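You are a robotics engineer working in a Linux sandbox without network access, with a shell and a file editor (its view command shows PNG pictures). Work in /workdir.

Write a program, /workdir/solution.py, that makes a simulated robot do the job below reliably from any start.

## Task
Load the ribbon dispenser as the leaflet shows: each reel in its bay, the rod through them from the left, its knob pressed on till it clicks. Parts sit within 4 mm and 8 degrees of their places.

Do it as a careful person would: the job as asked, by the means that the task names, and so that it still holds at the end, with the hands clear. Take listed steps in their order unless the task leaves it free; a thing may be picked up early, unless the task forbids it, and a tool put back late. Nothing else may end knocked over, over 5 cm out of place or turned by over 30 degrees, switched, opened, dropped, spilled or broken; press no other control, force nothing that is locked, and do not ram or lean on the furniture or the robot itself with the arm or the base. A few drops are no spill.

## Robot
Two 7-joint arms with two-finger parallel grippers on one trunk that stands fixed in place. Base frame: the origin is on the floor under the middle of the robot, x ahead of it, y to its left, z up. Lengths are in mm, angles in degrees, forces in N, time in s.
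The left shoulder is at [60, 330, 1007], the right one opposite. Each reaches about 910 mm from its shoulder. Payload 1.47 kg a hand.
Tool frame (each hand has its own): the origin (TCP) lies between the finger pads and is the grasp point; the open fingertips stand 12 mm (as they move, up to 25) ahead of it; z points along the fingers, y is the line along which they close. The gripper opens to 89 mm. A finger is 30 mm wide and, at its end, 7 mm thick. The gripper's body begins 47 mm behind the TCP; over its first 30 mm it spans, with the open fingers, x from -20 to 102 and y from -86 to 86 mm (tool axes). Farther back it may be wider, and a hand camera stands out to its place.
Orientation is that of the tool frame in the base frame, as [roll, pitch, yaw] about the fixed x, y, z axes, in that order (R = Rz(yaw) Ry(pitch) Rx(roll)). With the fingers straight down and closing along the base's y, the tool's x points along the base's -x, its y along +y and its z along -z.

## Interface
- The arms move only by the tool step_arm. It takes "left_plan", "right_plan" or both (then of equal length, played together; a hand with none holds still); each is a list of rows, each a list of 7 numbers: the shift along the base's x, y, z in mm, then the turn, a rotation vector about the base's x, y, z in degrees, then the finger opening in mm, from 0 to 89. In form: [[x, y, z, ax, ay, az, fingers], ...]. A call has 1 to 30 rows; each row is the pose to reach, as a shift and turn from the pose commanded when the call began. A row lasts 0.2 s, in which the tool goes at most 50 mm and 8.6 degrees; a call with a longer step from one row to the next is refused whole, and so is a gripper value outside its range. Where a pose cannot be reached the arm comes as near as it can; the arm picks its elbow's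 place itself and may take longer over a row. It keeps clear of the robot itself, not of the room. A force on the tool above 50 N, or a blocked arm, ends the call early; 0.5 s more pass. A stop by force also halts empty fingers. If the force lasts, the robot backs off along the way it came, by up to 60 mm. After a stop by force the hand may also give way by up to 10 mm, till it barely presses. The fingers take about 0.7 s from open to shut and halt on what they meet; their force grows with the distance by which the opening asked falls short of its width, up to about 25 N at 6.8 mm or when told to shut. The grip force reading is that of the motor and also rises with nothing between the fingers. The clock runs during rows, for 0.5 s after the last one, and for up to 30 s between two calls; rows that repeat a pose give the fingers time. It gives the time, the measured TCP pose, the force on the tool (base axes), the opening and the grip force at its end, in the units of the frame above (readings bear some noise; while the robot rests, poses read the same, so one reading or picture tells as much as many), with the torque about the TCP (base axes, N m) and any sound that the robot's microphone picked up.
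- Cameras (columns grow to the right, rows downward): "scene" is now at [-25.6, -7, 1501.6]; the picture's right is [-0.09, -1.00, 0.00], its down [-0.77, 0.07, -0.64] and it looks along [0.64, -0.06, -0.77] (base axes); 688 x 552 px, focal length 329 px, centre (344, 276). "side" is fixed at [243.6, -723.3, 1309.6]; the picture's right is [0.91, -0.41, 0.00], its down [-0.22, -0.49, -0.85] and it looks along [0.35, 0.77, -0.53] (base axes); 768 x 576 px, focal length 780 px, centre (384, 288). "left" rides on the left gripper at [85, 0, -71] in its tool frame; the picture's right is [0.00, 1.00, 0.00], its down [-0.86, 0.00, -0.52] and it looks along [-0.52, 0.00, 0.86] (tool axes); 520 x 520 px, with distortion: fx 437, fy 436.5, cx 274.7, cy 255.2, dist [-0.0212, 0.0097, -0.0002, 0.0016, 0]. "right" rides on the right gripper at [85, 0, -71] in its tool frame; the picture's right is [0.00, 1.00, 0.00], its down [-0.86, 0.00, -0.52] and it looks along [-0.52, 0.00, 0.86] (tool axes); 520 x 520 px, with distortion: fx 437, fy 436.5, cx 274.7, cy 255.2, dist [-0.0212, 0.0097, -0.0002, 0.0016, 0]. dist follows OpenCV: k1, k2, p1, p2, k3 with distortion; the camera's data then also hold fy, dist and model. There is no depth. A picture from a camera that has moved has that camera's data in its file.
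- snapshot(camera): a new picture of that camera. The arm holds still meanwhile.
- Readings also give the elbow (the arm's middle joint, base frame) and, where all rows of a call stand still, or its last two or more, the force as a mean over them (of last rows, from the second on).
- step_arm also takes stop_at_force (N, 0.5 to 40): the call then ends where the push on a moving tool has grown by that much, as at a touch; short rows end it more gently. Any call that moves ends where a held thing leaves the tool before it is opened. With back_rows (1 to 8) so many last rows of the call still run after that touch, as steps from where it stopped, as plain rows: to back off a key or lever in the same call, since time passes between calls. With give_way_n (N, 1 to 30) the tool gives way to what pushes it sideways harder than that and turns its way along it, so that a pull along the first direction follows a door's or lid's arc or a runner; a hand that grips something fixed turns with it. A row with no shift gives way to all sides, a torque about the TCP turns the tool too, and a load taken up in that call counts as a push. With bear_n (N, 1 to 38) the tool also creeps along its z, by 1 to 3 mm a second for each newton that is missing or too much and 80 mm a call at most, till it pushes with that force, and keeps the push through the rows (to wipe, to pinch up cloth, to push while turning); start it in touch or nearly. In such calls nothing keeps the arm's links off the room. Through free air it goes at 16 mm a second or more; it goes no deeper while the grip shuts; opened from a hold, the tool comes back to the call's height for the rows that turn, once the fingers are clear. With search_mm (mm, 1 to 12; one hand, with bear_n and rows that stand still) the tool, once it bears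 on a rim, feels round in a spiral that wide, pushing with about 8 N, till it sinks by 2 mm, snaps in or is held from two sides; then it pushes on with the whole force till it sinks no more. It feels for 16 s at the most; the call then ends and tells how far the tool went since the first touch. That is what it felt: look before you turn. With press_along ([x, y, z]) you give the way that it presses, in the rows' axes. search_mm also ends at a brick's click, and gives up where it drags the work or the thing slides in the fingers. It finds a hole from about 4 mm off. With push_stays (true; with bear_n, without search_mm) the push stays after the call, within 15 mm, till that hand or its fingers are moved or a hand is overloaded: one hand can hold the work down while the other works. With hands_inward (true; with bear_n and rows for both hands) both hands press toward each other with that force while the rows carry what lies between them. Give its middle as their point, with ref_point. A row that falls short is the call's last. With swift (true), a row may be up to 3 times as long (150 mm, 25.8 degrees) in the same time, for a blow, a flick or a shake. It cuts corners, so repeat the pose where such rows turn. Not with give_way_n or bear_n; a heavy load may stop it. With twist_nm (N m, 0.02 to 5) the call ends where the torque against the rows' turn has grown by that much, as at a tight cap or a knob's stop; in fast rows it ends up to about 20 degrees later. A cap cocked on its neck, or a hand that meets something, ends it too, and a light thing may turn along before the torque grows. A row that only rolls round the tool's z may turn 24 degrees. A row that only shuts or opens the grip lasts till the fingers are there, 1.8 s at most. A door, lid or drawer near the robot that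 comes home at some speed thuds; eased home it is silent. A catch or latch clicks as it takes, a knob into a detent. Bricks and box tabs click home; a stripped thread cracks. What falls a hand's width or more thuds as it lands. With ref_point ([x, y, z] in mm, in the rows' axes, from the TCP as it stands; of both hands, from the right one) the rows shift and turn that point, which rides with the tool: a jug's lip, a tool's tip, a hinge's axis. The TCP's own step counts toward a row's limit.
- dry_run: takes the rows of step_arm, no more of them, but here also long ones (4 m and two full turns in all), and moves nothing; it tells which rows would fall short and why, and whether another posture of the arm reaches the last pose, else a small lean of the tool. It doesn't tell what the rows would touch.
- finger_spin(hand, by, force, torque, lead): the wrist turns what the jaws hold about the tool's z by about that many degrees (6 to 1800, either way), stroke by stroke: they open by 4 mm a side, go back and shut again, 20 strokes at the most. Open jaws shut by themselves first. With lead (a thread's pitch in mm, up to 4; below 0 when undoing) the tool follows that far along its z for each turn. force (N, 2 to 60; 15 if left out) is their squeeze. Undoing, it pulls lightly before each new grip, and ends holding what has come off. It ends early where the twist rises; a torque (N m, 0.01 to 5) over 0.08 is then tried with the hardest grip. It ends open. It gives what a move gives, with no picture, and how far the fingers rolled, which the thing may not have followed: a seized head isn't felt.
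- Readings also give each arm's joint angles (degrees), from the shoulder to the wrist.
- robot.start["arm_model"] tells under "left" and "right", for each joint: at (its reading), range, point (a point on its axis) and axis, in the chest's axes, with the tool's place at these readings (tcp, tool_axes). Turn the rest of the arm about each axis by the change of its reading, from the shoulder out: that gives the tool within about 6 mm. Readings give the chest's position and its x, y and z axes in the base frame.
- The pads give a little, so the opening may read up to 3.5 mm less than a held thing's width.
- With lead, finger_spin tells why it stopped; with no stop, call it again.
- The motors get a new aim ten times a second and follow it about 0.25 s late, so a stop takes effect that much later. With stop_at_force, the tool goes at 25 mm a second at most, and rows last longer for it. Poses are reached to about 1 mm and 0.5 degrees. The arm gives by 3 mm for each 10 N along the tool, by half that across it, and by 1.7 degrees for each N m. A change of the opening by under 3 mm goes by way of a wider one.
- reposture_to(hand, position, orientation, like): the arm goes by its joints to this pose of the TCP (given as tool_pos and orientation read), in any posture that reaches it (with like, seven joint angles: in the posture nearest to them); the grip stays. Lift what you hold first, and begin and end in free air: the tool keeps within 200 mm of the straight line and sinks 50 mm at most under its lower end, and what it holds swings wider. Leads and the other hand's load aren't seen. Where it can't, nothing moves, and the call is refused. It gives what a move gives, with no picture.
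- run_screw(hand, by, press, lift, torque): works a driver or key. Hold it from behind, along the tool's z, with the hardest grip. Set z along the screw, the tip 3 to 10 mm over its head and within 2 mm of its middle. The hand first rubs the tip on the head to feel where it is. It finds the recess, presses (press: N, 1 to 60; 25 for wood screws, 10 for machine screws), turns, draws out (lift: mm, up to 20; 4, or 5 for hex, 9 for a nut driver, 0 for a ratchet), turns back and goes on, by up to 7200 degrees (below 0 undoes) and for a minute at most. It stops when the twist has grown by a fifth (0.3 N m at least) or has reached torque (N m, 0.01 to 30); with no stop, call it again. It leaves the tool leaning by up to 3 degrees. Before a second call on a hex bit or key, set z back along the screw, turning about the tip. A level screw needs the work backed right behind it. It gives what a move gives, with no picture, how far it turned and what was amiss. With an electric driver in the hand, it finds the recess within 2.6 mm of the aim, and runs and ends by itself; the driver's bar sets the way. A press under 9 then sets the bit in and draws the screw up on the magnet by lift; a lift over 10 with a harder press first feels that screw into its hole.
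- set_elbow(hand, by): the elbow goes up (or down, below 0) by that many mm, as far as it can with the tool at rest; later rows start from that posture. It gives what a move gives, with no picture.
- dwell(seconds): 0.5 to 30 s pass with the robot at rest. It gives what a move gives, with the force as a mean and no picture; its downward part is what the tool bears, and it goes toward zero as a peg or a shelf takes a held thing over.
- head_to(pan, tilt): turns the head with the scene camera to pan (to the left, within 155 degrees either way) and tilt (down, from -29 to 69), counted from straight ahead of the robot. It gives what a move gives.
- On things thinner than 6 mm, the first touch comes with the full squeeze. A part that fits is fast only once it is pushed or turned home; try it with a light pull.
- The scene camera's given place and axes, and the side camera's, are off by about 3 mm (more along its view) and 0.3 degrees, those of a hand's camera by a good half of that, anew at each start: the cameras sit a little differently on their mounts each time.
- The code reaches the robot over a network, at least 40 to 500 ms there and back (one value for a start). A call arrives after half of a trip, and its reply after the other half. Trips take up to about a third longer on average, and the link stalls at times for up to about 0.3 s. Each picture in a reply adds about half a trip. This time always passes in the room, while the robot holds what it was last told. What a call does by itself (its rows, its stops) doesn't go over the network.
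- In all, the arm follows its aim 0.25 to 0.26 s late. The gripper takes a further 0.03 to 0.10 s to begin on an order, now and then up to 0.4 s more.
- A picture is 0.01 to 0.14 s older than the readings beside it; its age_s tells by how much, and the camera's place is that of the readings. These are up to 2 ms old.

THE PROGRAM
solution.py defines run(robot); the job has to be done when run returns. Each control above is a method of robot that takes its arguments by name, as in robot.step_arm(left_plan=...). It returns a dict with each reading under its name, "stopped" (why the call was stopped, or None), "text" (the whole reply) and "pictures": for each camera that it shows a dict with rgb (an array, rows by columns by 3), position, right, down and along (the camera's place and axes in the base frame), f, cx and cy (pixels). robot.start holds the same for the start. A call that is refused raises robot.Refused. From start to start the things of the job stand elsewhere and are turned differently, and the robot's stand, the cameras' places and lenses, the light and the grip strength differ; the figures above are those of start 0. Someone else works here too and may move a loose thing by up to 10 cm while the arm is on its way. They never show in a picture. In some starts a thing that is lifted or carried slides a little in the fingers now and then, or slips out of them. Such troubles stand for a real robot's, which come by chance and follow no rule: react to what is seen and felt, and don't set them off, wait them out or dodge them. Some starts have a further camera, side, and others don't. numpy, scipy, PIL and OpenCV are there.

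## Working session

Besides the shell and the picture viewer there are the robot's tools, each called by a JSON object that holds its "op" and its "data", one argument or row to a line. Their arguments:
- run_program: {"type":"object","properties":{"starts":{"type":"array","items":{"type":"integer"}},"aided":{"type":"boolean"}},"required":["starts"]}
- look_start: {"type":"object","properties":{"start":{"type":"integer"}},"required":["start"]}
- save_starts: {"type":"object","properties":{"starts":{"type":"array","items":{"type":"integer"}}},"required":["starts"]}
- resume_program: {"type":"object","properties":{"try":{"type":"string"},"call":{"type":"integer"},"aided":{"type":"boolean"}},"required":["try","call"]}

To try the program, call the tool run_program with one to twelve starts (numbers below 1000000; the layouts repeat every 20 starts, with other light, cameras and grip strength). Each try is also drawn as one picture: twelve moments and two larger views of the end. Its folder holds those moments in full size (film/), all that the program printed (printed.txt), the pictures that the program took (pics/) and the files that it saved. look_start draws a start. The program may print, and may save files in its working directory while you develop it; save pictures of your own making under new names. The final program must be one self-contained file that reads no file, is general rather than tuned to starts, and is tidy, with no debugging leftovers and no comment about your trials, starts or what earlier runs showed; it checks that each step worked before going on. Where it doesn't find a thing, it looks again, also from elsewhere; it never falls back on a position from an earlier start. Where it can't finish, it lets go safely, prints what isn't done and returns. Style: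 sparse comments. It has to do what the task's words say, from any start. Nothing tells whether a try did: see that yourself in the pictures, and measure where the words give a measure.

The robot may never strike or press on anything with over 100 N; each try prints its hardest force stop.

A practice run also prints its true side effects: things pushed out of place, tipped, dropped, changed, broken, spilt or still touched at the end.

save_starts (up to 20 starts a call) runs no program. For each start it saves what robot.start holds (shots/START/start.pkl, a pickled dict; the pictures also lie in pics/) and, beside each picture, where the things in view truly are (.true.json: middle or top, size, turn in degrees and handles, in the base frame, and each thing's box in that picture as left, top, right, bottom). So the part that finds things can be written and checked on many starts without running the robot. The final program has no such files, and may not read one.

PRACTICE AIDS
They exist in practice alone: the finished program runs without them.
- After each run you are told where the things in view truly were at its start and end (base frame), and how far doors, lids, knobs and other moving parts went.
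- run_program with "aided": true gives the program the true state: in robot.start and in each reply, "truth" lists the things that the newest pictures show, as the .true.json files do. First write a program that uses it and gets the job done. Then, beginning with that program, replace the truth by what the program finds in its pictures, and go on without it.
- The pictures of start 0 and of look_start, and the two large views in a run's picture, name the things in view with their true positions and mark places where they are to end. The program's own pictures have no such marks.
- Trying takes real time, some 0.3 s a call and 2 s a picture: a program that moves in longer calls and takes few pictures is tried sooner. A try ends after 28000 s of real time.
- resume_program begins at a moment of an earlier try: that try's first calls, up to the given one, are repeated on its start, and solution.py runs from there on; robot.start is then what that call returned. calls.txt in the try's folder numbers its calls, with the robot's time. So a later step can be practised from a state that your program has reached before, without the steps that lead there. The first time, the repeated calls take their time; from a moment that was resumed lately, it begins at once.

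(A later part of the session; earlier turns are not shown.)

```bash
cd /workdir && cat dev/p3_arm.py
```

```text
from p2_see import *  #IMPORT


def tool(yaw, tilt=0.0):
    """Fingers down with the camera toward yaw; tilt raises the camera's side."""
    return turn(yaw * Z) @ turn(-tilt * Y) @ np.diag([1.0, -1, -1])


def placing(grip, point, direction):
    """The tool pose that sets a part, held at grip, on point with its axis along direction."""
    tilt = wrap(2 * heading(grip.axis[::2])) / 2 if abs(grip.axis[1]) < 0.7 else 0
    R = tool(heading(direction) - heading(tool(0, tilt) @ grip.axis), tilt)
    R = swing(R @ grip.axis, direction) @ R
    return Pose(point - R @ grip.p, R)


def camera_pose(picture):
    axes = np.c_[picture['right'], picture['down'], picture['along']]
    return Pose(picture['position'], Rotation.from_matrix(axes).as_matrix())


class Link:
    """Calls the robot, keeps its latest readings and listens for a click."""

    def __init__(self, robot):
        self.robot, self.readings, self.clicked = robot, robot.start, False

    def __call__(self, control, **arguments):
        try:
            reply = getattr(self.robot, control)(**arguments)
        except self.robot.Refused as refusal:
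            raise Trouble(f'{control} was refused: {refusal}')
        if control != 'snapshot':
            self.readings = reply
        self.clicked |= any(sound in str(reply.get('heard')) for sound in ('snap', 'click'))
        dev_call(control, arguments, reply)  #DEV
        return reply


class Arm:
    def __init__(self, link, name):
        self.link, self.name = link, name
        self.sense = 1 if name == 'right' else -1
        start = link.readings
        self.model = {key: np.array(value) for key, value in start['arm_model'][name].items()}
        self.chest = np.array(start['chest position'])
        self.shoulder = self.chest + self.model['point'][0]
        self.rest = Pose((350, -430 * self.sense, TABLE + 290), tool(70 * self.sense))
        self.camera = Camera(rough=True)
        self.mount = self.pose.inv() @ camera_pose(link('snapshot', camera=name)['pictures'][name])
        self.aim, self.opening, self.load, self.width, self.origin = self.pose, 89, None, 0, None

    def read(self, key):
        return np.array(self.link.readings[f'{self.name}_{key}'], float)

    @property
    def pose(self):
        return Pose(self.read('tool_pos'), Rotation.from_euler('xyz', self.read('orientation'), True).as_matrix())

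    @property
    def gap(self):
        return float(self.read('finger_gap'))

    def forward(self, joints):
        model, link, points, axes = self.model, Pose(self.chest), [], []
        for axis, point, angle in zip(unit(model['axis']), model['point'], joints - model['at']):
            points.append(link @ point)
            axes.append(link.R @ axis)
            R = turn(axis * angle)
            link = link @ Pose(point - R @ point, R)
        return link @ Pose(model['tcp'], model['tool_axes'].T), np.array(points), np.array(axes)

    def posture(self, goal):
        """Joint angles for goal with the elbow up, or None."""
        bearing = heading(goal.p - self.shoulder)
        joints = np.array([self.sense * bearing, 25, 0, 100, 0, 55, self.sense * wrap(bearing - goal.yaw)])
        for _ in range(25):
            pose, points, axes = self.forward(joints)
            miss = pose.step_to(goal) * np.repeat([1, 3.5], 3)
            if size(miss) < 1:
                joints[6] = wrap(joints[6])
                return joints
            J = np.c_[np.radians(np.cross(axes, pose.p - points)), 3.5 * axes].T
            J[:, 2] = 0
            change = np.linalg.solve(J.T @ J + 0.03 * np.eye(7), J.T @ miss)
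            joints += change * min(1, 20 / np.abs(change).max())
        return None

    def reaches(self, goal, spare=1.0):
        wrist = goal @ (-150 * Z) - self.shoulder
        joints, (low, high) = self.posture(goal + 15 * spare * unit(wrist)), self.model['range'].T
        return joints is not None and np.minimum(joints - low, high - joints).min() > 18 * spare

    def spin(self, pose, wrist=0.0):
        """The tool's yaw, counted so that the last joint never has to pass its stop."""
        middle = heading(pose.p - self.shoulder) - self.sense * wrist
        return middle + wrap(heading(np.cross(Z, pose.R[:, 1])) - middle)

    def path(self, start, goal, speed=28.0):
        first = self.spin(start, self.read('joint angles')[6] if start is self.aim else 0)
        spin = self.spin(goal) - first
        if size(goal.p - start.p) < 80 and abs(wrap(spin)) < 15:
            spin = wrap(spin)
        upright = turn(-first * Z) @ start.R
        lean = angles(turn(-(first + spin) * Z) @ goal.R @ upright.T)
        n = int(max(size(goal.p - start.p) / speed, (abs(spin) + size(lean)) / 5.3)) + 1
        t = np.arange(1, n + 1) / n
        return [Pose(start.p + (goal.p - start.p) * s, turn((first + spin * s) * Z) @ turn(lean * s) @ upright)
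                for s in t - 0.09 * np.sin(2 * np.pi * t)]

    def play(self, poses, **stops):
        """Runs through poses; tells whether it got to their end."""
        while poses:
            part, poses = poses[:30], poses[30:]
            rows = [[*map(float, self.aim.step_to(pose)), self.opening] for pose in part]
            stopped = self.link('step_arm', **{f'{self.name}_plan': rows}, **stops)['stopped']
            miss = part[-1].step_to(self.pose)
            short = size(miss[:3]) > 12 or size(miss[3:]) > 4
            self.aim = self.pose if stopped or short else part[-1]
            if stopped or short:
                if self.load:
                    self.link('dwell', seconds=0.5)
                    self.check_load()
                return False
        return True

    def move(self, *goals):
        poses = [self.aim]
        for goal in goals:
            if size(poses[-1].step_to(goal)) > 0.5:
                poses += self.path(poses[-1], goal, 22 if self.load else 28)
        if not self.play(poses[1:] + poses[-1:] * 2):
            raise Trouble(f'the {self.name} arm was stopped on its way')
        self.aim = self.aim.nudged(0.5 * self.aim.step_to(self.pose))
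        self.check_load()

    def settle(self, goal, within, across=np.zeros(3)):
        """Corrects the pose; along the direction across it has to be twice as exact."""
        for _ in range(8):
            miss = self.pose.step_to(goal)
            if max(np.abs(miss[:3]).max(), 2 * abs(miss[:3] @ across), 1.6 * size(miss[3:])) < within:
                break
            if size(miss) > 6:
                self.move(goal)
            elif not self.play([self.aim.nudged(0.7 * miss)] * 2):
                raise Trouble(f'the {self.name} arm was stopped')

    def feel(self, shift, force=3.0, speed=2.0):
        """A straight move that ends at a touch; tells whether it went all the way."""
        n = int(size(shift) / speed) + 1
        free = self.play([self.aim + shift * i / n for i in range(1, n + 1)], stop_at_force=force)
        self.check_load()
        return free

    def relax(self):
        """Takes back any push that the hand exerts."""
        self.play([self.pose] * 3)
        self.check_load()

    def fingers(self, opening):
        self.opening = opening
        if abs(self.gap - opening) > 2:
            self.play([self.aim] * 3)

    def take(self, body, width):
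        self.fingers(0)
        if abs(self.gap - width) > 4:
            self.fingers(min(89, width + 22))
            raise Trouble(f'the fingers missed the {body.name}')
        body.ride(self)
        self.load, self.width, self.origin = body, self.gap, None

    def release(self, carrier=None):
        body, self.load = self.load, None
        body.ride(carrier)
        self.fingers(min(89, int(self.width) + 20))

    def check_load(self):
        if self.load and self.gap < self.width - 8:
            body = self.load
            self.release()
            body.drop()
            raise Trouble(f'the {body.name} slipped out of the fingers')

    def straighten(self):
        """Takes the rest pose with the elbow up."""
        orientation = Rotation.from_matrix(self.rest.R).as_euler('xyz', True)
        self.link('reposture_to', hand=self.name, position=self.rest.p.tolist(),
                  orientation=orientation.tolist(), like=self.posture(self.rest).tolist())
        self.aim = self.pose
```

```bash
cd /workdir && sed -n 1,370p dev/p4_job.py
```

```text
from p3_arm import *  #IMPORT


class Workplace:
    """Looks for things, and moves the hands and what they hold among them."""

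    def __init__(self, robot):
        self.link = Link(robot)
        self.arms = self.left, self.right = Arm(self.link, 'left'), Arm(self.link, 'right')
        self.stand, self.rod, self.knob, self.leaflet = Stand(), Rod(), Knob(), Leaflet()
        self.reels = [Reel('red reel', 18, -34.6, (0.92, 0.05, 0.25, 0.12)),
                      Reel('pink reel', 34, -4.0, (0.45, 0.12, 0.11, 0.09)),
                      Reel('purple reel', 26, 30.6, (0.26, 0.43, 0.11, 0.14))]
        self.bodies = [self.stand, *self.reels, self.rod, self.knob, self.leaflet]
        self.middle, self.tried, self.misses, self.setbacks = np.array([620, -50, TABLE + 25]), [], 0, 0
        self.overview = self.distances = self.clutter = None

    def other(self, arm):
        return self.left if arm is self.right else self.right

    def nearest(self, point):
        return sorted(self.arms, key=lambda arm: size((arm.shoulder - point)[:2]))

    def loaded(self):
        return [body for body in self.bodies if body.carrier is self.stand]

    def on_axis(self, x, z=HOLE):
        return self.stand.pose @ (x, 0, z)

    def snap(self, arm=None):
        name = arm.name if arm else 'scene'
        self.link('dwell', seconds=0.5)
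        picture = self.link('snapshot', camera=name)['pictures'][name]
        given = camera_pose(picture)
        if arm:
            given.p = arm.pose @ arm.mount.p
            arm.check_load()
        hands = [(hand_shape(a.gap, 6 if a is arm else 10), a.pose) for a in self.arms]
        return View(picture, arm.camera if arm else Camera(), given, self.bodies, hands)

    def points(self, arm, pose, gap=None):
        points, body = hand_points(round(arm.gap) if gap is None else gap), arm.load
        return pose @ (np.r_[points, body.local @ np.r_[body.shape.corners, body.shape.skin]] if body else points)

    def clear(self, points, margin, but=()):
        for body in self.bodies:
            if body.local and body not in but and not body.held:
                near = body.pose.inv() @ points
                near = near[size(near) < size(body.shape.corners).max() + margin + body.berth]
                if len(near) and body.shape.distance(near) < margin + body.berth:
                    return False
        return points[:, 2].min() > TABLE + min(margin, 2)

    def apart(self, points, arm, pose):
        return hand_shape(arm.gap, 10).distance(pose.inv() @ points) > 35

    def raised(self, arm, pose, extra=0):
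        height = TABLE + (arm.load.height if arm.load else 95) + extra
        return pose + Z * max(0, height - self.points(arm, pose)[:, 2].min())

    def travel(self, arm, goal, alone=True):
        """Up as far as needed, across and gently down."""
        if alone:
            self.park(self.other(arm))
        for wary, back, extra in itertools.product((True, False), (0, -60, -130), (0, 20, 40, 80)):
            start, end = self.raised(arm, arm.aim, extra), self.raised(arm, goal, extra)
            stops = start, start + back * X, end + back * X, end
            way = arm.path(*stops[1:3], 12)
            if (all(self.clear(self.points(arm, pose), 5) for pose in way)
                    and all(arm.reaches(pose, 0.1) for pose in way[::4] if wary)):
                break
        else:
            raise Trouble(f'there is no free way for the {arm.name} hand')
        if end.p[2] < goal.p[2] + 12:
            return arm.move(*stops, goal)
        arm.move(*stops)
        if not arm.feel(goal.p - arm.aim.p, 6, 5):
            raise Trouble(f'the {arm.name} hand met something on its way down')

    def park(self, arm):
        self.unload(arm)
        if size(arm.pose.step_to(arm.rest)) > 15:
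            self.travel(arm, arm.rest, alone=False)
            if abs(arm.read('joint angles')[2]) > 20:
                arm.straighten()

    def look(self, arm, target, toward, distance=215, slope=58, beside=()):
        """A picture of target, taken looking toward a heading or as near to it as the arm can."""
        choices = []
        for aside, steeper, yaw in lattice(range(-180, 180, 15), (-10, 0, 12), range(-100, 101, 50)):
            sight = turn((toward + aside) * Z) @ turn((slope + steeper) * Y) @ X
            R = tool(toward + aside + 180 + yaw)
            R = swing(R @ arm.mount.R[:, 2], sight) @ R
            cost = abs(aside) + abs(steeper) + between(R[:, 2], -Z)
            choices.append((cost, Pose(target - distance * sight - R @ arm.mount.p, R)))
        for _, pose in sorted(choices, key=lambda choice: choice[0]):
            points = self.points(arm, pose, 89)
            if (points[:, 2].min() > TABLE + 70 and self.clear(points, 15) and arm.reaches(pose)
                    and all(self.apart(points, self.other(arm), there) for there in beside)):
                arm.opening = 89
                self.travel(arm, pose, alone=not beside)
                return self.snap(arm)
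        raise Trouble(f'the {arm.name} camera cannot get a view')

    def survey(self):
        """Pictures the table, and maps its edges and what is on it besides the stand."""
        for arm in self.arms:
            self.park(arm)
        view = self.overview = self.snap()
        if self.stand.local:
            back = self.stand.pose.inv()
            free = view.sample(view.table(self.stand.pose.p), view.project(CELLS))
            free |= self.stand.shape.hides(back @ view.pose.p, back @ CELLS, 12)
            free = cv2.medianBlur(free.reshape(len(GRID[0]), -1).astype(np.uint8), 3)
            inward = np.cumsum(free, 0)
            self.clutter = (free == 0) & (inward > 5)
            # The table's front face looks like 20 mm more of its top.
            self.distances = CELL * cv2.distanceTransform(np.pad(free & (inward > 5), 1), cv2.DIST_L2, 5)[1:-1, 1:-1]
            dev_image('room', self.distances)  #DEV

    def hints(self, body):
        if body.local:
            yield body.pose.p[:2]
        for _ in range(2):
            self.survey()
            yield from (spot[:2] for spot in self.overview.spots(body, self.middle, 480, 2))
        yield from (self.middle + lattice([0], [150, -150, 0, 300, -300], [0]))[:, :2]

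    def locate(self, body, hand=None, side=0):
        """Finds a body with a hand camera; gives the arm and its picture."""
        for n, hint in enumerate(self.hints(body), side + self.misses):
            spot = np.r_[hint, TABLE + body.middle]
            for _ in range(2):
                arm = self.nearest(spot)[0]
                if hand and size((hand.shoulder - spot)[:2]) < 725:
                    arm = hand
                view = self.look(arm, spot, arm.sense * (-50, -130, 60)[n % 3], 230)
                if not self.search(body, view, spot):
                    break
                off, spot[:2] = size((body.pose.p - spot)[:2]), body.pose.p[:2]
                if off < 45:
                    return arm, view
        self.misses += 1
        raise Trouble(f'the {body.name} was not found')

    def search(self, body, view, spot):
        there = self.track(body, view)
        moved = view.find(body, spot, 170, view.match(body) + 0.02 if there else body.sure)
        if moved and body is self.stand:
            self.orient([view])
        if moved: dev_note('search', body, view)  #DEV
        return there or moved

    def likeliest(self, body, poses, views):
        """Of several poses of a body, takes the one that suits it and its contents best."""
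        family, found = [b for b in self.bodies if body in (b, b.carrier)], []
        for body.pose in poses:
            fit([body], views)
            found.append((sum(view.match(b) for view in views for b in family), body.pose))
        body.pose = max(found, key=lambda pair: pair[0])[1]
        dev_print('likeliest', np.array([m for m, _ in found]))  #DEV

    def orient(self, views):
        self.likeliest(self.stand, [self.stand.pose @ flat((0, 0, 0), yaw) for yaw in (0, 180)], views)

    def track(self, body, view, reach=8):
        """Refits a body near where it should be; tells whether it is there."""
        if not body.local:
            return False
        before = body.local
        fit([body], [view], (reach, 5, 2))
        dev_note('track', body, view)  #DEV
        if view.match(body) > body.sure - 0.06 * body.local.near(before, 1.5, 1.5):
            return True
        body.local = before
        return False

    def follow(self, body, view, within=10):
        before = body.pose
        if not self.track(body, view, 14) or size(before.p - body.pose.p) > within:
            raise Trouble(f'the {body.name} is not where it was')

    def calibrate(self, arm):
        """Finds how the camera sits on the hand, from three views of the stand."""
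        if not arm.camera.rough:
            return
        stand = self.stand
        seen, view = self.locate(stand, arm)
        found = [(view, stand.pose.p, view.match(stand))] if seen is arm else []
        for toward in (-50, -150, 80)[len(found):]:
            view = self.look(arm, self.on_axis(0, 25), arm.sense * (toward + 15 * (self.setbacks % 3)))
            if not self.search(stand, view, self.on_axis(0, 25)):
                raise Trouble('the stand is not where it was')
            found.append((view, stand.pose.p, view.match(stand)))
        views, places, matches = zip(*found)
        unknowns = np.vstack([np.c_[X, Y, -view.pose.R] for view in views])
        x, y, *shift = np.linalg.lstsq(unknowns, np.ravel(np.array(places) - TABLE * Z), rcond=None)[0]
        stand.pose, arm.camera.error, arm.camera.rough = flat((x, y, TABLE), stand.pose.yaw), Pose(shift), False
        fit([stand], views, (5, 3, 2), arm.camera)
        self.orient(views)
        fit([stand], views, (4, 2), arm.camera)
        dev_note(f'calibrate {Pose().step_to(arm.camera.error)} {np.array(matches)}', stand, *views)  #DEV
        if any(view.match(stand) < max(stand.sure, match - 0.08) for view, match in zip(views, matches)):
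            arm.camera = Camera(rough=True)
            raise Trouble('the views of the stand disagree')
        chroma = np.vstack([view.probe(view.chroma, stand, stand.shape.skin) for view in views])
        arm.camera.tinge = np.clip(np.median(chroma, 0) - stand.tint[:2], -0.12, 0.12)

    def room(self, points):
        return self.distances[cell(points)]

    def space(self, points):
        outside = np.abs(self.stand.pose.inv() @ points)[..., :2] - (80, 42)
        return np.minimum(self.room(points), size(np.maximum(outside, 0)))

    def stretch(self, points):
        return np.max([size((points - arm.shoulder)[..., :2]) for arm in self.arms], 0)

    def grips(self, body):
        """Tool poses that close across a round part's diameter, or on its ends; the firmest first."""
        pose, tip, choices = body.pose, fingertip(body.width), []
        line = np.linspace(-1, 1, 12) * (0.7 * body.radius if body.by_ends else body.half)
        lying = abs(pose.axis[2]) < 0.85
        if body.by_ends and (not lying or body is self.rod):
            return []
        bottom = (pose @ body.shape.ring(0, body.radius)[0])[:, 2].min() - body.half * abs(pose.axis[2])
        floor = bottom + body.sunk if lying and bottom > TABLE + 5 else max(bottom, TABLE) + 2.5
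        across, deep = lattice(np.arange(-18, 18.1, 1.5), np.arange(-3, 19, 1.0)).T
        yaws = pose.yaw + 90 * body.by_ends + np.arange(0, 360, 180 if lying else 30)
        for yaw, tilt in lattice(yaws, range(-30, 61, 10)):
            R = tool(yaw, tilt)
            along = pose.axis * (pose.axis @ R[:, 1])
            R = swing(R[:, 1], unit(along if body.by_ends else R[:, 1] - along)) @ R
            x, _, z = X if body.by_ends else pose.axis @ R
            covered = (np.clip((16 - np.abs(across[:, None] + x * line)) / 2, 0, 1)
                       * np.clip((deep[:, None] - z * line + 1) / 7, 0, 1)).mean(1)
            places = pose.p - np.c_[across, 0 * deep, tip - deep] @ R.T
            lowest = places[:, 2] + tip * R[2, 2] - 15 * abs(R[2, 0]) - (body.width / 2 + 18) * abs(R[2, 1])
            worth = covered - 0.01 * np.abs(across) - 0.004 * abs(tilt - body.tilt) - 0.003 * np.abs(deep - 8)
            good = np.flatnonzero((lowest >= floor) & (covered > 0.25))
            while len(good):
                best = good[worth[good].argmax()]
                choices.append((worth[best], Pose(places[best], R)))
                good = good[size(places[good] - places[best]) > (2.5 if lying else 6)]
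        return [pose for _, pose in sorted(choices, key=lambda choice: -choice[0])]

    def fits(self, body, pose, margin):
        """Whether the hand has room there, both shut on the body and opened."""
        shut, opened = (hand_points(gap) for gap in (body.width, body.width + 22))
        housing = pose @ opened[opened[:, 2] < -50]
        return (not self.clutter[cell(housing[housing[:, 2] < TABLE + 42])].any()
                and all(self.clear(pose @ points, margin, [body]) for points in (shut, opened)))

    def plan(self, arm, body, uses, suits):
        """A grip that suits, and is free here and at one of the tool poses that uses gives for it."""
        known = {}

        def reaches(pose):
            key = (*pose.R.round(1).ravel(), *pose.p // 50)
            if key not in known:
                known[key] = arm.reaches(pose, 0.8) and arm.reaches(self.raised(arm, pose), 0.4)
            return known[key]

        for pose in self.grips(body):
            if reaches(pose) and suits(pose) and self.fits(body, pose, 2):
                if any(reaches(use) and self.fits(body, use, 2) for use in uses(pose.inv() @ body.pose)):
                    return pose
        return None

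    def pick(self, arm, body, view, uses, height):
        """Takes a part that view shows, with unknown things in mind up to height; tells whether there was a grip."""
        opening, vacant = body.width + 22, view.vacancy(body)
        cradled = abs(body.pose.axis[2]) < 0.12 and body.pose.p[2] > TABLE + body.radius + 5 and not body.by_ends

        def suits(pose):
            points = pose @ hand_points(opening)
            return (not any(pose.near(tried, 30, 25) for tried in self.tried)
                    and (cradled and pose.R[2, 2] < -0.92 or vacant(points[points[:, 2] < TABLE + height])))

        pose = self.plan(arm, body, uses, suits)
        if pose is None:
            return False
        self.park(self.other(arm))
        self.tried.append(pose)
        arm.opening = opening
        self.travel(arm, pose @ Pose(-48 * Z))
        close, before = self.snap(arm), body.pose
        self.follow(body, close, 12)
        fit([body], [close, view], (5, 3, 2))
        if close.match(body) < body.sure:
            self.follow(body, close)
        dev_note('pick', body, close, view)  #DEV
        pose = Pose(body.pose.p, swing(before.axis, body.pose.axis)) @ (pose + -before.p)
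        pose = self.plan(arm, body, uses, functools.partial(pose.near, mm=6, degrees=8)) or pose
        if not self.fits(body, pose, 0.3):
            raise Trouble(f'the {body.name} cannot be gripped as planned')
        arm.move(pose @ Pose(-32 * Z))
        if not arm.feel(pose.p - arm.pose.p, 4, 4):
            arm.move(pose @ Pose(-48 * Z))
            raise Trouble(f'the fingers met something at the {body.name}')
        arm.settle(pose, 1.0)
        arm.take(body, body.width)
        self.tried.clear()
        body.local.p[1] = 0
        self.withdraw(arm)
        if not arm.load:
            raise Trouble(f'the {body.name} holds fast')
        return True

    def threaded(self, body):
        """How far the rod is into the stand, or the knob on the rod's end."""
        x, y, z = self.stand.pose.inv() @ body.pose @ ((TIP if body is self.rod else 12) * X)
        depth = x + WALL if body is self.rod else TIP - SHOULDER - WALL - x
        return depth if size((y, z - HOLE)) < 8 and depth < TIP else -np.inf

    def withdraw(self, arm):
        """Raises the hand. A rod or knob is first drawn off; a part that holds fast is left on the stand."""
        part = arm.load
        if part in (self.rod, self.knob) and self.threaded(part) > -4:
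            if not arm.feel(-(self.threaded(part) + 8) * part.pose.axis, 1.6 if part is self.knob else 4, 1.5):
                dev_print('pulled', self.stand.pose.inv() @ part.pose.p, self.link.clicked)  #DEV
                arm.relax()
                arm.release(self.stand)
        low = arm.aim
        rise = self.raised(arm, low).p[2] - low.p[2]
        if arm.load and rise > 1:
            arm.move(low + min(rise, 10) * Z)
            if arm.read('mean force')[2] < -2:
                arm.move(low)
                arm.release(self.stand)
        if rise > 1:
            arm.move(self.raised(arm, low))

    def measure_load(self, arm, view):
        """Finds how the held part sits in the fingers."""
        body = arm.load
        if not self.track(body, view, 14):
            pivot = body.pose.R.T @ arm.pose.R[:, 1]
            if not view.find_near(body, [body.pose.R @ turn(pivot * pitch) for pitch in range(-60, 61, 6)]):
                raise Trouble(f'the {body.name} does not show in the fingers')
            dev_note('slid', body, view)  #DEV

    def free_spots(self):
        """Free places that both hands reach, the roomiest first."""
        space, stretch, spots = self.space(CELLS), self.stretch(CELLS), []
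        worth = 4 * np.minimum(space, 55) - 3 * np.maximum(stretch - 700, 0) - 0.1 * stretch - 1000 * (space < 15)
        for _ in range(4):
            spots.append(CELLS[worth.argmax()])
            worth[size(CELLS - spots[-1]) < 30] -= 1000
        return spots

    def on_side(self, body, spots, grip):
        yaws = (-90, -60, -120, 90, 60, 120) if body is self.rod else (20, 50, -10, 90, -50, -90, 130)
        poses = [placing(grip, spot + (body.radius + 0.5) * Z, turn(yaw * Z) @ X) for spot in spots for yaw in yaws]
        return [pose for pose in poses if self.space(pose @ grip @ body.shape.skin).min() > 8]

    def on_end(self, body, spots, grip):
        turns = [swing(R @ grip.axis, np.sign(R[2] @ grip.axis) * Z) @ R for R in map(tool, (0, 90, -90))]
        return [Pose(spot + (body.half + 1) * Z - R @ grip.p, R)
                for spot in spots for R in turns if body is not self.rod and not body.by_ends]

    def hanging(self, body, spots, grip):
        points = np.r_[hand_points(body.width), grip @ body.shape.corners]
        poses = [Pose(spot + (points[:, 2].max() + 2.5) * Z, tool(yaw)) for spot in spots for yaw in (0, 90, -90)]
        return [pose for pose in poses if self.space(pose @ grip @ body.shape.skin).min() > 8]

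    def let_go(self, arm, depth):
        """Lowers what the hand holds till it touches down, and leaves it there."""
        if arm.feel(-(depth - 4) * Z):
            arm.feel(-9 * Z, 1.8, 0.6)
```

```bash
cd /workdir && sed -n 371,700p dev/p4_job.py; cat dev/p0_dev.py dev/build.py dev/ed.py dev/sum.py
```

```text
        arm.relax()
        arm.release()
        self.withdraw(arm)

    def unload(self, arm):
        """Puts what the hand holds back where it lay, or on the table: on its side, on end or as it hangs."""
        body = arm.load
        if not body:
            return
        if body is not self.stand:
            self.track(body, self.snap(arm), 14)
            poses, spots = [placing(body.local, arm.origin.p, arm.origin.axis)] if arm.origin else [], self.free_spots()
            for lay in (self.on_side, self.on_end, self.hanging):
                poses += lay(body, spots, body.local)
            for pose in poses:
                if arm.reaches(pose, 0.5) and self.fits(body, pose, 0) and self.clear(self.points(arm, pose + 5 * Z), 1):
                    self.travel(arm, pose + 15 * Z)
                    return self.let_go(arm, 15)
        self.let_go(arm, self.points(arm, arm.aim)[:, 2].min() - TABLE)

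    def grasp(self, body, arms, uses):
        """Takes a part for one of its uses or, failing that, in a way that lets it be laid down better."""
        view, spots = self.examine(body, arms[0]), self.free_spots()
        origin = body.pose
        for height in (30, 0):
            body.by_ends = False
            if any(self.pick(arm, body, view, uses, height) for arm in arms):
                body.carrier.origin = origin if abs(origin.axis[2]) < 0.12 else None
                return
            for body.by_ends, lay, arm in itertools.product((False, True), (self.on_side, self.on_end, self.hanging),
                                                            self.nearest(origin.p)):
                if self.pick(arm, body, view, functools.partial(lay, body, spots), height):
                    return
        self.tried.clear()
        raise Trouble(f'no hand can grip the {body.name}')

    def fetch(self, body, arms, uses):
        """Has one of arms hold a part for one of its uses, if need be by way of the table; gives both."""
        for _ in range(4):
            self.grasp(body, arms, uses)
            arm = body.carrier
            for margin, (n, pose) in itertools.product((1.9, 0.3), enumerate(uses(body.local) if arm in arms else [])):
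                if arm.reaches(pose, 0.5) and self.fits(body, pose, margin):
                    return arm, n
            self.unload(arm)
        raise Trouble(f'the {body.name} cannot be turned the right way')

    def examine(self, body, hand):
        """Finds a part and the reels beside it; of the knob, also the end with the hole."""
        self.survey()
        arm, view = self.locate(body, hand)
        for reel in self.reels:
            if reel is not body and not reel.carrier and not self.search(reel, view, body.pose.p):
                if reel.local and view.shows(reel.pose.p[None], reel)[0]:
                    reel.local = None
        for _ in range(2 if body is self.knob else 0):
            pose = body.pose
            close = self.look(arm, pose.p, pose.yaw if arm.sense * pose.axis[1] < 0 else pose.yaw + 180, 190, 48)
            if not self.search(body, close, pose.p) or size(pose.p - body.pose.p) > 14:
                raise Trouble('the knob is not where it was')
            fit([body], [view, close])
            self.face_knob(close)
            if abs(body.pose.axis @ close.pose.R[:, 2]) > 0.4:
                break
        return view

    def face_knob(self, view):
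        """Tells the knob's two ends apart; gives whether they were the other way round."""
        knob = self.knob
        wrong = (view.hole(knob) > 0) != (knob.pose.axis @ (view.pose.p - knob.pose.p) > 0)
        if wrong:
            knob.pose = knob.pose @ flat((0, 0, 0), 180)
        dev_note(f'hole {view.hole(knob):.2f}', knob, view)  #DEV
        return wrong


class Job(Workplace):
    def prepare(self):
        for arm in self.arms:
            arm.fingers(89)
            arm.straighten()
        for pan, tilt in ((0, 52), (-12, 46), (12, 58)):
            self.link('head_to', pan=pan, tilt=tilt)
            self.survey()
            for spot in self.overview.spots(self.stand, self.middle, 350, 2):
                if self.overview.find_leaflet(self.leaflet, spot + 150 * X):
                    dev_note('leaflet', self.leaflet, self.overview)  #DEV
                    self.stand.pose = flat((*spot[:2], TABLE), -90)
                    return
        raise Trouble('the stand and its leaflet were not found')

    def handy(self):
        return abs(wrap(self.stand.pose.yaw + 90)) < 20 and self.stretch(self.stand.pose.p) < 715

    def set_stand(self):
        """Brings the stand where both hands reach it, with its left end to the left."""
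        stand = self.stand
        near = self.nearest(stand.pose.p)[0]
        self.calibrate(near)
        self.survey()
        if not self.handy() or self.room(stand.pose @ stand.foot).min() < 15:
            room = self.room(CELLS[:, None] + flat((0, 0, 0), -90) @ stand.foot).min(1)
            worth = (3 * np.minimum(room, 30) + np.minimum(room, 70) - 0.2 * size(CELLS - stand.pose.p)
                     - 2 * np.maximum(self.stretch(CELLS) - 650, 0) - 1000 * (room < 8))
            self.carry_stand(flat(CELLS[worth.argmax()], -90))
            if not self.other(near).camera.rough:
                self.verify()
        self.calibrate(self.other(near))
        if not self.handy():
            raise Trouble('the stand is not in its working place')

    def carry_stand(self, place):
        stand, family = self.stand, [self.stand, *self.loaded()]
        goals = place, flat(place.p, stand.pose.yaw + wrap(place.yaw - stand.pose.yaw) / 3)
        for goal, tilt, arm, end in itertools.product(goals, (0, 15, -15), self.nearest(stand.pose.p), (180, 0)):
            grip = Pose(43 * Z, tool(end, tilt))
            if all(arm.reaches(pose @ grip + up * Z, spare) and self.clear(pose @ grip @ hand_points(89), 5, family)
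                   for pose in (stand.pose, goal) for up, spare in ((0, 0.8), (75, 0.4))):
                break
        else:
            raise Trouble('no hand can carry the stand')
        self.park(self.other(arm))
        arm.opening, target = 89, goal @ grip
        self.travel(arm, stand.pose @ grip + 75 * Z)
        self.follow(stand, self.snap(arm))
        arm.move(stand.pose @ grip + 35 * Z)
        if not arm.feel(-35 * Z, 5, 4):
            raise Trouble('the fingers met something at the stand')
        arm.settle(stand.pose @ grip, 1.0)
        arm.take(stand, 60)
        way = arm.path(arm.aim, target)
        lift = 8 if min(self.room(pose @ stand.local @ stand.foot).min() for pose in way) > 10 else 75
        if all(self.clear(self.points(arm, pose + lift * Z), 3) for pose in way):
            arm.move(arm.aim + lift * Z, target + lift * Z, target + 8 * Z)
        else:
            self.travel(arm, target + 8 * Z)
        self.let_go(arm, 8)
        stand.drop()

    def refit(self, arm):
        """Measures the held part and the stand in one new picture."""
        view = self.snap(arm)
        self.measure_load(arm, view)
        self.follow(self.stand, view)
        return view

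    def load_reel(self, reel):
        stand, outward = self.stand, reel.place.p[0] / 33

        def seats(grip):
            return [placing(grip, stand.pose @ reel.place.p + Z, side * np.sign(grip.axis[0]) * stand.pose.axis)
                    for side in (-1, 1)]

        def seat():
            self.refit(arm)
            if not self.fits(reel, seats(reel.local)[side] + 5 * Z, 0):
                raise Trouble(f'the {reel.name} sits badly in the fingers')
            return seats(reel.local)[side], stand.pose.axis

        def enters(pose):
            for height, depth in ((21, 3), (18, 3.5)):
                arm.settle(pose + height * Z, 0.9, along)
                if not arm.feel(-depth * Z, 3, 0.5):
                    arm.move(arm.pose + 4 * Z)
                    return False
            return True

        arm, side = self.fetch(reel, self.arms[::-1], seats)
        self.travel(arm, seats(reel.local)[side] + 62 * Z)
        goal, along = seat()
        arm.settle(goal + 50 * Z + -2.2 * outward * along, 1.0)
        if not arm.feel(-27 * Z, 3, 3):
            raise Trouble(f'the {reel.name} met something over its bay')
        goal, along = seat()
        if not any(enters(goal + (aside + 0.6 * outward) * along) for aside in (0, 0.9, -0.9, 1.8, -1.8)):
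            raise Trouble(f'the {reel.name} does not go into its bay')
        if arm.feel(-10 * Z, 4, 1.5):
            arm.feel(-6 * Z, 2.5, 0.6)
        arm.release(stand)
        arm.move(arm.aim + 75 * Z)
        self.verify(arm)

    def seated(self, part, view):
        part.local = part.place
        seen = self.track(part, view)
        askew = between(part.local.axis, part.place.axis)
        dev_note(f'verify {askew:.1f}', part, view)  #DEV
        return seen and size(part.local.p - part.place.p) < 3.5 and askew < 6

    def verify(self, hand=None):
        """Finds the stand anew and checks what it holds; a part that is amiss in three views counts as loose."""
        doubtful = self.loaded()[-1:] if self.rod in self.loaded() else self.loaded()
        for side in range(3):
            view = self.locate(self.stand, hand, side)[1]
            doubtful = [part for part in doubtful if not self.seated(part, view)]
            if not doubtful:
                return
        for part in doubtful:
            part.ride(None)
        raise Trouble('not in place: ' + ', '.join(part.name for part in doubtful))

    def thread_rod(self):
        stand, rod, arm, full = self.stand, self.rod, self.left, TIP - SHOULDER

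        def entered(grip, depth):
            return placing(grip, self.on_axis(depth - WALL - TIP, HOLE - 0.5), stand.pose.axis)

        self.fetch(rod, [arm], lambda grip: [entered(grip, full + 2)] if grip.axis[0] > 0 else [])
        self.travel(arm, entered(rod.local, -18) + 20 * Z)
        self.measure_load(arm, self.snap(arm))
        sweep = [entered(rod.local, depth) + up * Z for depth in (-18, 60, full) for up in (0, 25)]
        self.follow(stand, self.look(self.right, self.on_axis(-70, 45), stand.pose.yaw + 145, 310, 38, sweep))
        self.travel(arm, entered(rod.local, -18), alone=False)
        own, view = self.snap(arm), self.snap(self.right)
        self.measure_load(arm, own)
        self.follow(stand, view)
        droops = [Pose(rod.pose.p, turn(pitch * arm.pose.R[:, 1]) @ rod.pose.R) for pitch in range(-6, 7, 2)]
        self.likeliest(rod, droops, [own, view])
        dev_note('rod', rod, own, view)  #DEV
        if min(own.match(rod), view.match(rod)) < rod.sure:
            raise Trouble('the views of the rod disagree')
        depths = -6, 14, 55, 95, 112, full - 0.5
        arm.settle(entered(rod.local, depths[0]), 0.5)
        for before, depth in zip(depths, depths[1:]):
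            if not arm.feel((depth - before) * stand.pose.axis, 6, 2.5):
                raise Trouble('the rod met something on its way in')
            self.follow(stand, self.snap(self.right), 3)
            arm.settle(entered(rod.local, depth), 0.8)
        arm.release(stand)
        self.withdraw(arm)
        if not self.seated(rod, self.snap(self.right)):
            self.verify(self.right)

    def back_rod(self):
        """Sets the left hand's shut fingertips against the rod's head."""
        arm, along = self.left, self.stand.pose.axis
        stop = Pose(R=turn(self.stand.pose.R @ (-30 * Y)) @ tool(self.stand.pose.yaw + 90))
        finger = (0, 7 * np.sign(stop.R[:, 1] @ along), fingertip(0))
        stop.p = self.on_axis(-WALL - 2 * SHOULDER - 9) - stop.R @ finger
        arm.fingers(0)
        self.travel(arm, stop, alone=False)
        arm.settle(stop, 1.0)
        arm.feel(9.5 * along, 2.5, 1)

    def press_knob(self):
        stand, knob, arm = self.stand, self.knob, self.right

        def off_wall(grip, gap):
            return placing(grip, self.on_axis(WALL + 12 + gap, knob.place.p[2]), -stand.pose.axis)

        self.fetch(knob, [arm], lambda grip: [off_wall(grip, -2)])
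        self.travel(arm, off_wall(knob.local, 30) + 15 * Z)
        if self.face_knob(self.refit(arm)):
            raise Trouble('the knob is held the wrong way round')
        self.travel(arm, off_wall(knob.local, 30))
        self.back_rod()
        self.refit(arm)
        along, self.link.clicked = stand.pose.axis, False
        arm.settle(off_wall(knob.local, 21), 0.5)
        if not arm.feel(-11 * along, 4, 1):
            raise Trouble('the knob does not slide onto the rod')
        for _ in range(14):
            if self.link.clicked or size(arm.read('ft_force')) > 22:
                break
            arm.feel(-2 * along, 20, 0.7)
        arm.relax()
        self.left.move(self.left.aim + -12 * along)
        for hand in self.arms:
            self.withdraw(hand)
        if knob.carrier is not stand:
            raise Trouble('the knob is not fast')
        self.verify(arm)

    def draw_out(self, arm):
        if arm.load is self.stand:
            self.unload(arm)
            self.stand.drop()
        self.withdraw(arm)

    def recover(self):
        """Draws the hands out, empties them and looks at the stand again."""
        for arm in self.arms:
            with contextlib.suppress(Trouble):
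                arm.relax()
        for step, arm in itertools.product((self.draw_out, self.unload), self.arms):
            step(arm)
        if self.stand.local:
            self.verify()

    def remaining(self):
        """The steps that are still to do, in their order."""
        steps = [('finding the stand', self.prepare, self.stand.local),
                 ('setting the stand', self.set_stand, not any(arm.camera.rough for arm in self.arms) and self.handy())]
        steps += [(f'loading the {reel.name}', functools.partial(self.load_reel, reel), reel in self.loaded())
                  for reel in self.reels]
        steps += [('threading the rod', self.thread_rod, self.rod in self.loaded()),
                  ('pressing the knob on', self.press_knob, self.knob in self.loaded())]
        return [(name, step) for name, step, done in steps if not done and not steps[-1][2]]

    def work(self):
        failures, shaken = collections.Counter(), False
        while shaken or self.remaining():
            name, step = (self.remaining() + [('checking', None)])[0]
            try:
                (self.recover if shaken else step)()
                shaken = False
            except Trouble as trouble:
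                print(f'While {name}: {trouble}.')
                dev_trouble(trouble)  #DEV
                failures[name], self.setbacks, shaken = failures[name] + 1, self.setbacks + 1, True
                if failures[name] > 9 or self.misses > 2:
                    raise

    def leave(self):
        """Empties and parks the hands, as far as that can be done."""
        for step, arm in itertools.product((self.draw_out, self.park), self.arms):
            with contextlib.suppress(Trouble):
                step(arm)


def run(robot):
    job = Job(robot)
    dev_start(job)  #DEV
    try:
        job.work()
        print('The dispenser is loaded.')
    except Trouble as trouble:
        print(f'Stopped, since {trouble}. Not done:', ', '.join(name for name, _ in job.remaining()) or 'the last check')
    job.leave()
    dev_end(job)  #DEV


import pickle, time, json
np.set_printoptions(suppress=True, linewidth=250, precision=2)
class DEV: log = open('log.txt', 'w'); n = 0; k = 0; truth = None; click = False; job = None; t0 = time.process_time(); stop = STOP_AT_TROUBLE
def dev_print(*a): print(*a, file=DEV.log, flush=True)
def dev_start(job): DEV.job = job
def dev_clicked(): return DEV.click
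def dev_call(control, args, r):
    DEV.n += 1
    if r.get('truth'): DEV.truth = r['truth']
    extra = {k: v for k, v in r.items() if k in ('sound', 'sounds') or not (k.startswith(('left', 'right', 'chest', 'head')) or k in ('stopped', 'text', 'time_s', 'pictures', 'truth'))}
    if 'click' in r['text']: DEV.click = True
    if control == 'step_arm':
        for h in ('left', 'right'):
            if h + '_plan' in args:
                p = args[h + '_plan']
                dev_print(f"  {DEV.n} {r['time_s']} {h} n{len(p)}", np.array(p[-1]).round(1), args.get('stop_at_force', ''), '->', r[h + '_tool_pos'], 'F', r.get(h + '_mean force', r[h + '_ft_force']), 'gap', r[h + '_finger_gap'], 'J', np.round(r[h + '_joint angles']).astype(int)[[2, 3, 6]], r['stopped'] or '', extra or '')
    elif control != 'dwell' or extra: dev_print(f"  {DEV.n} {r.get('time_s')} {control}", args.get('camera', ''), extra or '', f'cpu {time.process_time() - DEV.t0:.0f}')
    if control == 'dwell': DEV.read = {k: v for k, v in r.items() if k not in ('pictures', 'truth')}
    if control == 'snapshot' and hasattr(DEV, 'read'):
        DEV.read['F'] = 0
        json.dump({'read': DEV.read, 'truth': r.get('truth')}, open(f'read{DEV.n:03d}.json', 'w'), default=lambda a: np.asarray(a).tolist())
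def dev_truth(b):
    for t in DEV.truth or []:
        n = t['name']
        if 'reel' in n: n = {18: 'red', 34: 'pink', 26: 'purple'}[t['size'][2]] + ' reel'
        if {'ribbon dispenser stand': 'stand', 'dispenser rod': 'rod', 'rod knob': 'knob'}.get(n, n) == b.name: return t['centre'], t['yaw'], t['tilt']
def dev_note(what, body, *views):
    P = body.pose
    dev_print(what, body.name, P.p, f'yaw {P.yaw:.2f} pitch {np.degrees(np.arcsin(P.axis[2])):.2f}', 'match', np.array([v.match(body) for v in views]), ('local', body.local.p, np.degrees(body.local.axis)) if body.carrier else '', dev_truth(body) or '')
    for v in views[:2]:
        im = cv2.resize(v.rgb.astype(np.uint8), None, fx=2, fy=2, interpolation=cv2.INTER_CUBIC)
        for q in v.outline(body, P)[1]: cv2.circle(im, tuple(np.round(q * 2 + .5).astype(int).tolist()), 1, (0, 0, 255) if body.name in ('stand', 'leaflet', 'rod') else (255, 255, 0), -1)
        DEV.k += 1
        cv2.imwrite(f'o{DEV.n:03d}_{DEV.k:03d}_{what.split()[0]}_{body.name.split()[0]}.jpg', im[..., ::-1])
def dev_image(name, a): cv2.imwrite(f'o{DEV.n:03d}_{name}.png', cv2.resize(np.clip(a[::-1, ::-1] * 2 + 60 * (a[::-1, ::-1] > 0), 0, 255).astype(np.uint8), None, fx=3, fy=3, interpolation=cv2.INTER_NEAREST))
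def dev_check(job, arm, *bodies):
    if not CHECKS: return
    v = job.snap(arm); old = [b.local for b in bodies]
    for b in bodies: fit([b], [v], (4, 3, 2)); dev_note('check', b, v)
    dev_print('rel', bodies[1].pose.inv() @ bodies[0].pose.p)
    for b, o in zip(bodies, old): b.local = o
def dev_trouble(t):
    dev_print('TROUBLE', t)
    if DEV.stop: raise SystemError(str(t))
def dev_end(job):
    for b in job.loaded(): dev_print('END', b.name, b.local.p)
import sys,re
final='final' in sys.argv
out=''
for f in('p1_geom','p2_see','p3_arm','p4_job'):
    s=open(f'/workdir/dev/{f}.py').read()
    s=''.join(l for l in s.splitlines(True) if '#IMPORT' not in l and not(final and '#DEV' in l))
    out+=s.strip('\n')+'\n\n\n'
out=out.rstrip('\n')+'\n'
if not final: out+=f"\nSTOP_AT_TROUBLE={'stop' in sys.argv}\nCHECKS={'checks' in sys.argv}\n"+open('/workdir/dev/p0_dev.py').read()
out=re.sub(r'\n{4,}','\n\n\n',out)
open('/workdir/solution.py','w').write(out); compile(out,'solution.py','exec'); print(len(out.splitlines()),'lines')
import re
def sub(f,*pairs):
    s=open(f).read()
    for a,b in pairs:
        assert s.count(a)==1,(f,s.count(a),a[:70])
        s=s.replace(a,b)
    open(f,'w').write(s)
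def method(f,name,new):
    s=open(f).read()
    m=list(re.finditer(r'^    def %s\(.*?(?=^    def |^    @|^class |^def |\Z)'%name,s,re.S|re.M))
    assert len(m)==1,(name,len(m))
    tail=m[0][0][len(m[0][0].rstrip('\n')):]
    s=s[:m[0].start()]+(new.strip('\n')+tail if new else '')+s[m[0].end():]
    open(f,'w').write(s)
P1,P2,P3,P4=(f'/workdir/dev/{n}.py' for n in('p1_geom','p2_see','p3_arm','p4_job'))
import sys,glob,re,numpy as np,collections
for n in sys.argv[1:]:
  for d in sorted(glob.glob(f'/workdir/runs/{n}_*')):
    L=open(d+'/log.txt').read().splitlines()
    calls=[l for l in L if l.startswith('  ')]
    t=[l.split()[1] for l in calls if l.split()[1]!='None'][-1]
    M=collections.defaultdict(list)
    for l in L:
        m=re.match(r'(\w+).*?(stand|red|pink|purple|rod|knob|leaflet)( reel)? \[.*?match \[([^\]]*)\]',l)
        if m: M[m[2]]+=list(map(float,m[4].split()))
    print(d.split('/')[-1],'t',t,'calls',calls[-1].split()[0],' '.join(f'{k}:{np.median(v):.2f}/{np.sort(v)[:2].round(2)}' for k,v in M.items()))
    last=''
    for l in L:
        if l.startswith('  '): last=l.split()[0]
        if l.startswith(('TROUBLE','pulled','slid','hole')) or 'heard' in l: print('    ',last,l[:60] if l.startswith('hole') else (l[:150] if 'heard' not in l else l[:30]+l[l.index("{'heard"):]))
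    print('    likeliest',' '.join(l[10:] for l in L if l.startswith('likeliest')))
    print('    END',' '.join(re.sub(r'\s+',' ',l[4:]) for l in L if l.startswith('END')))
```

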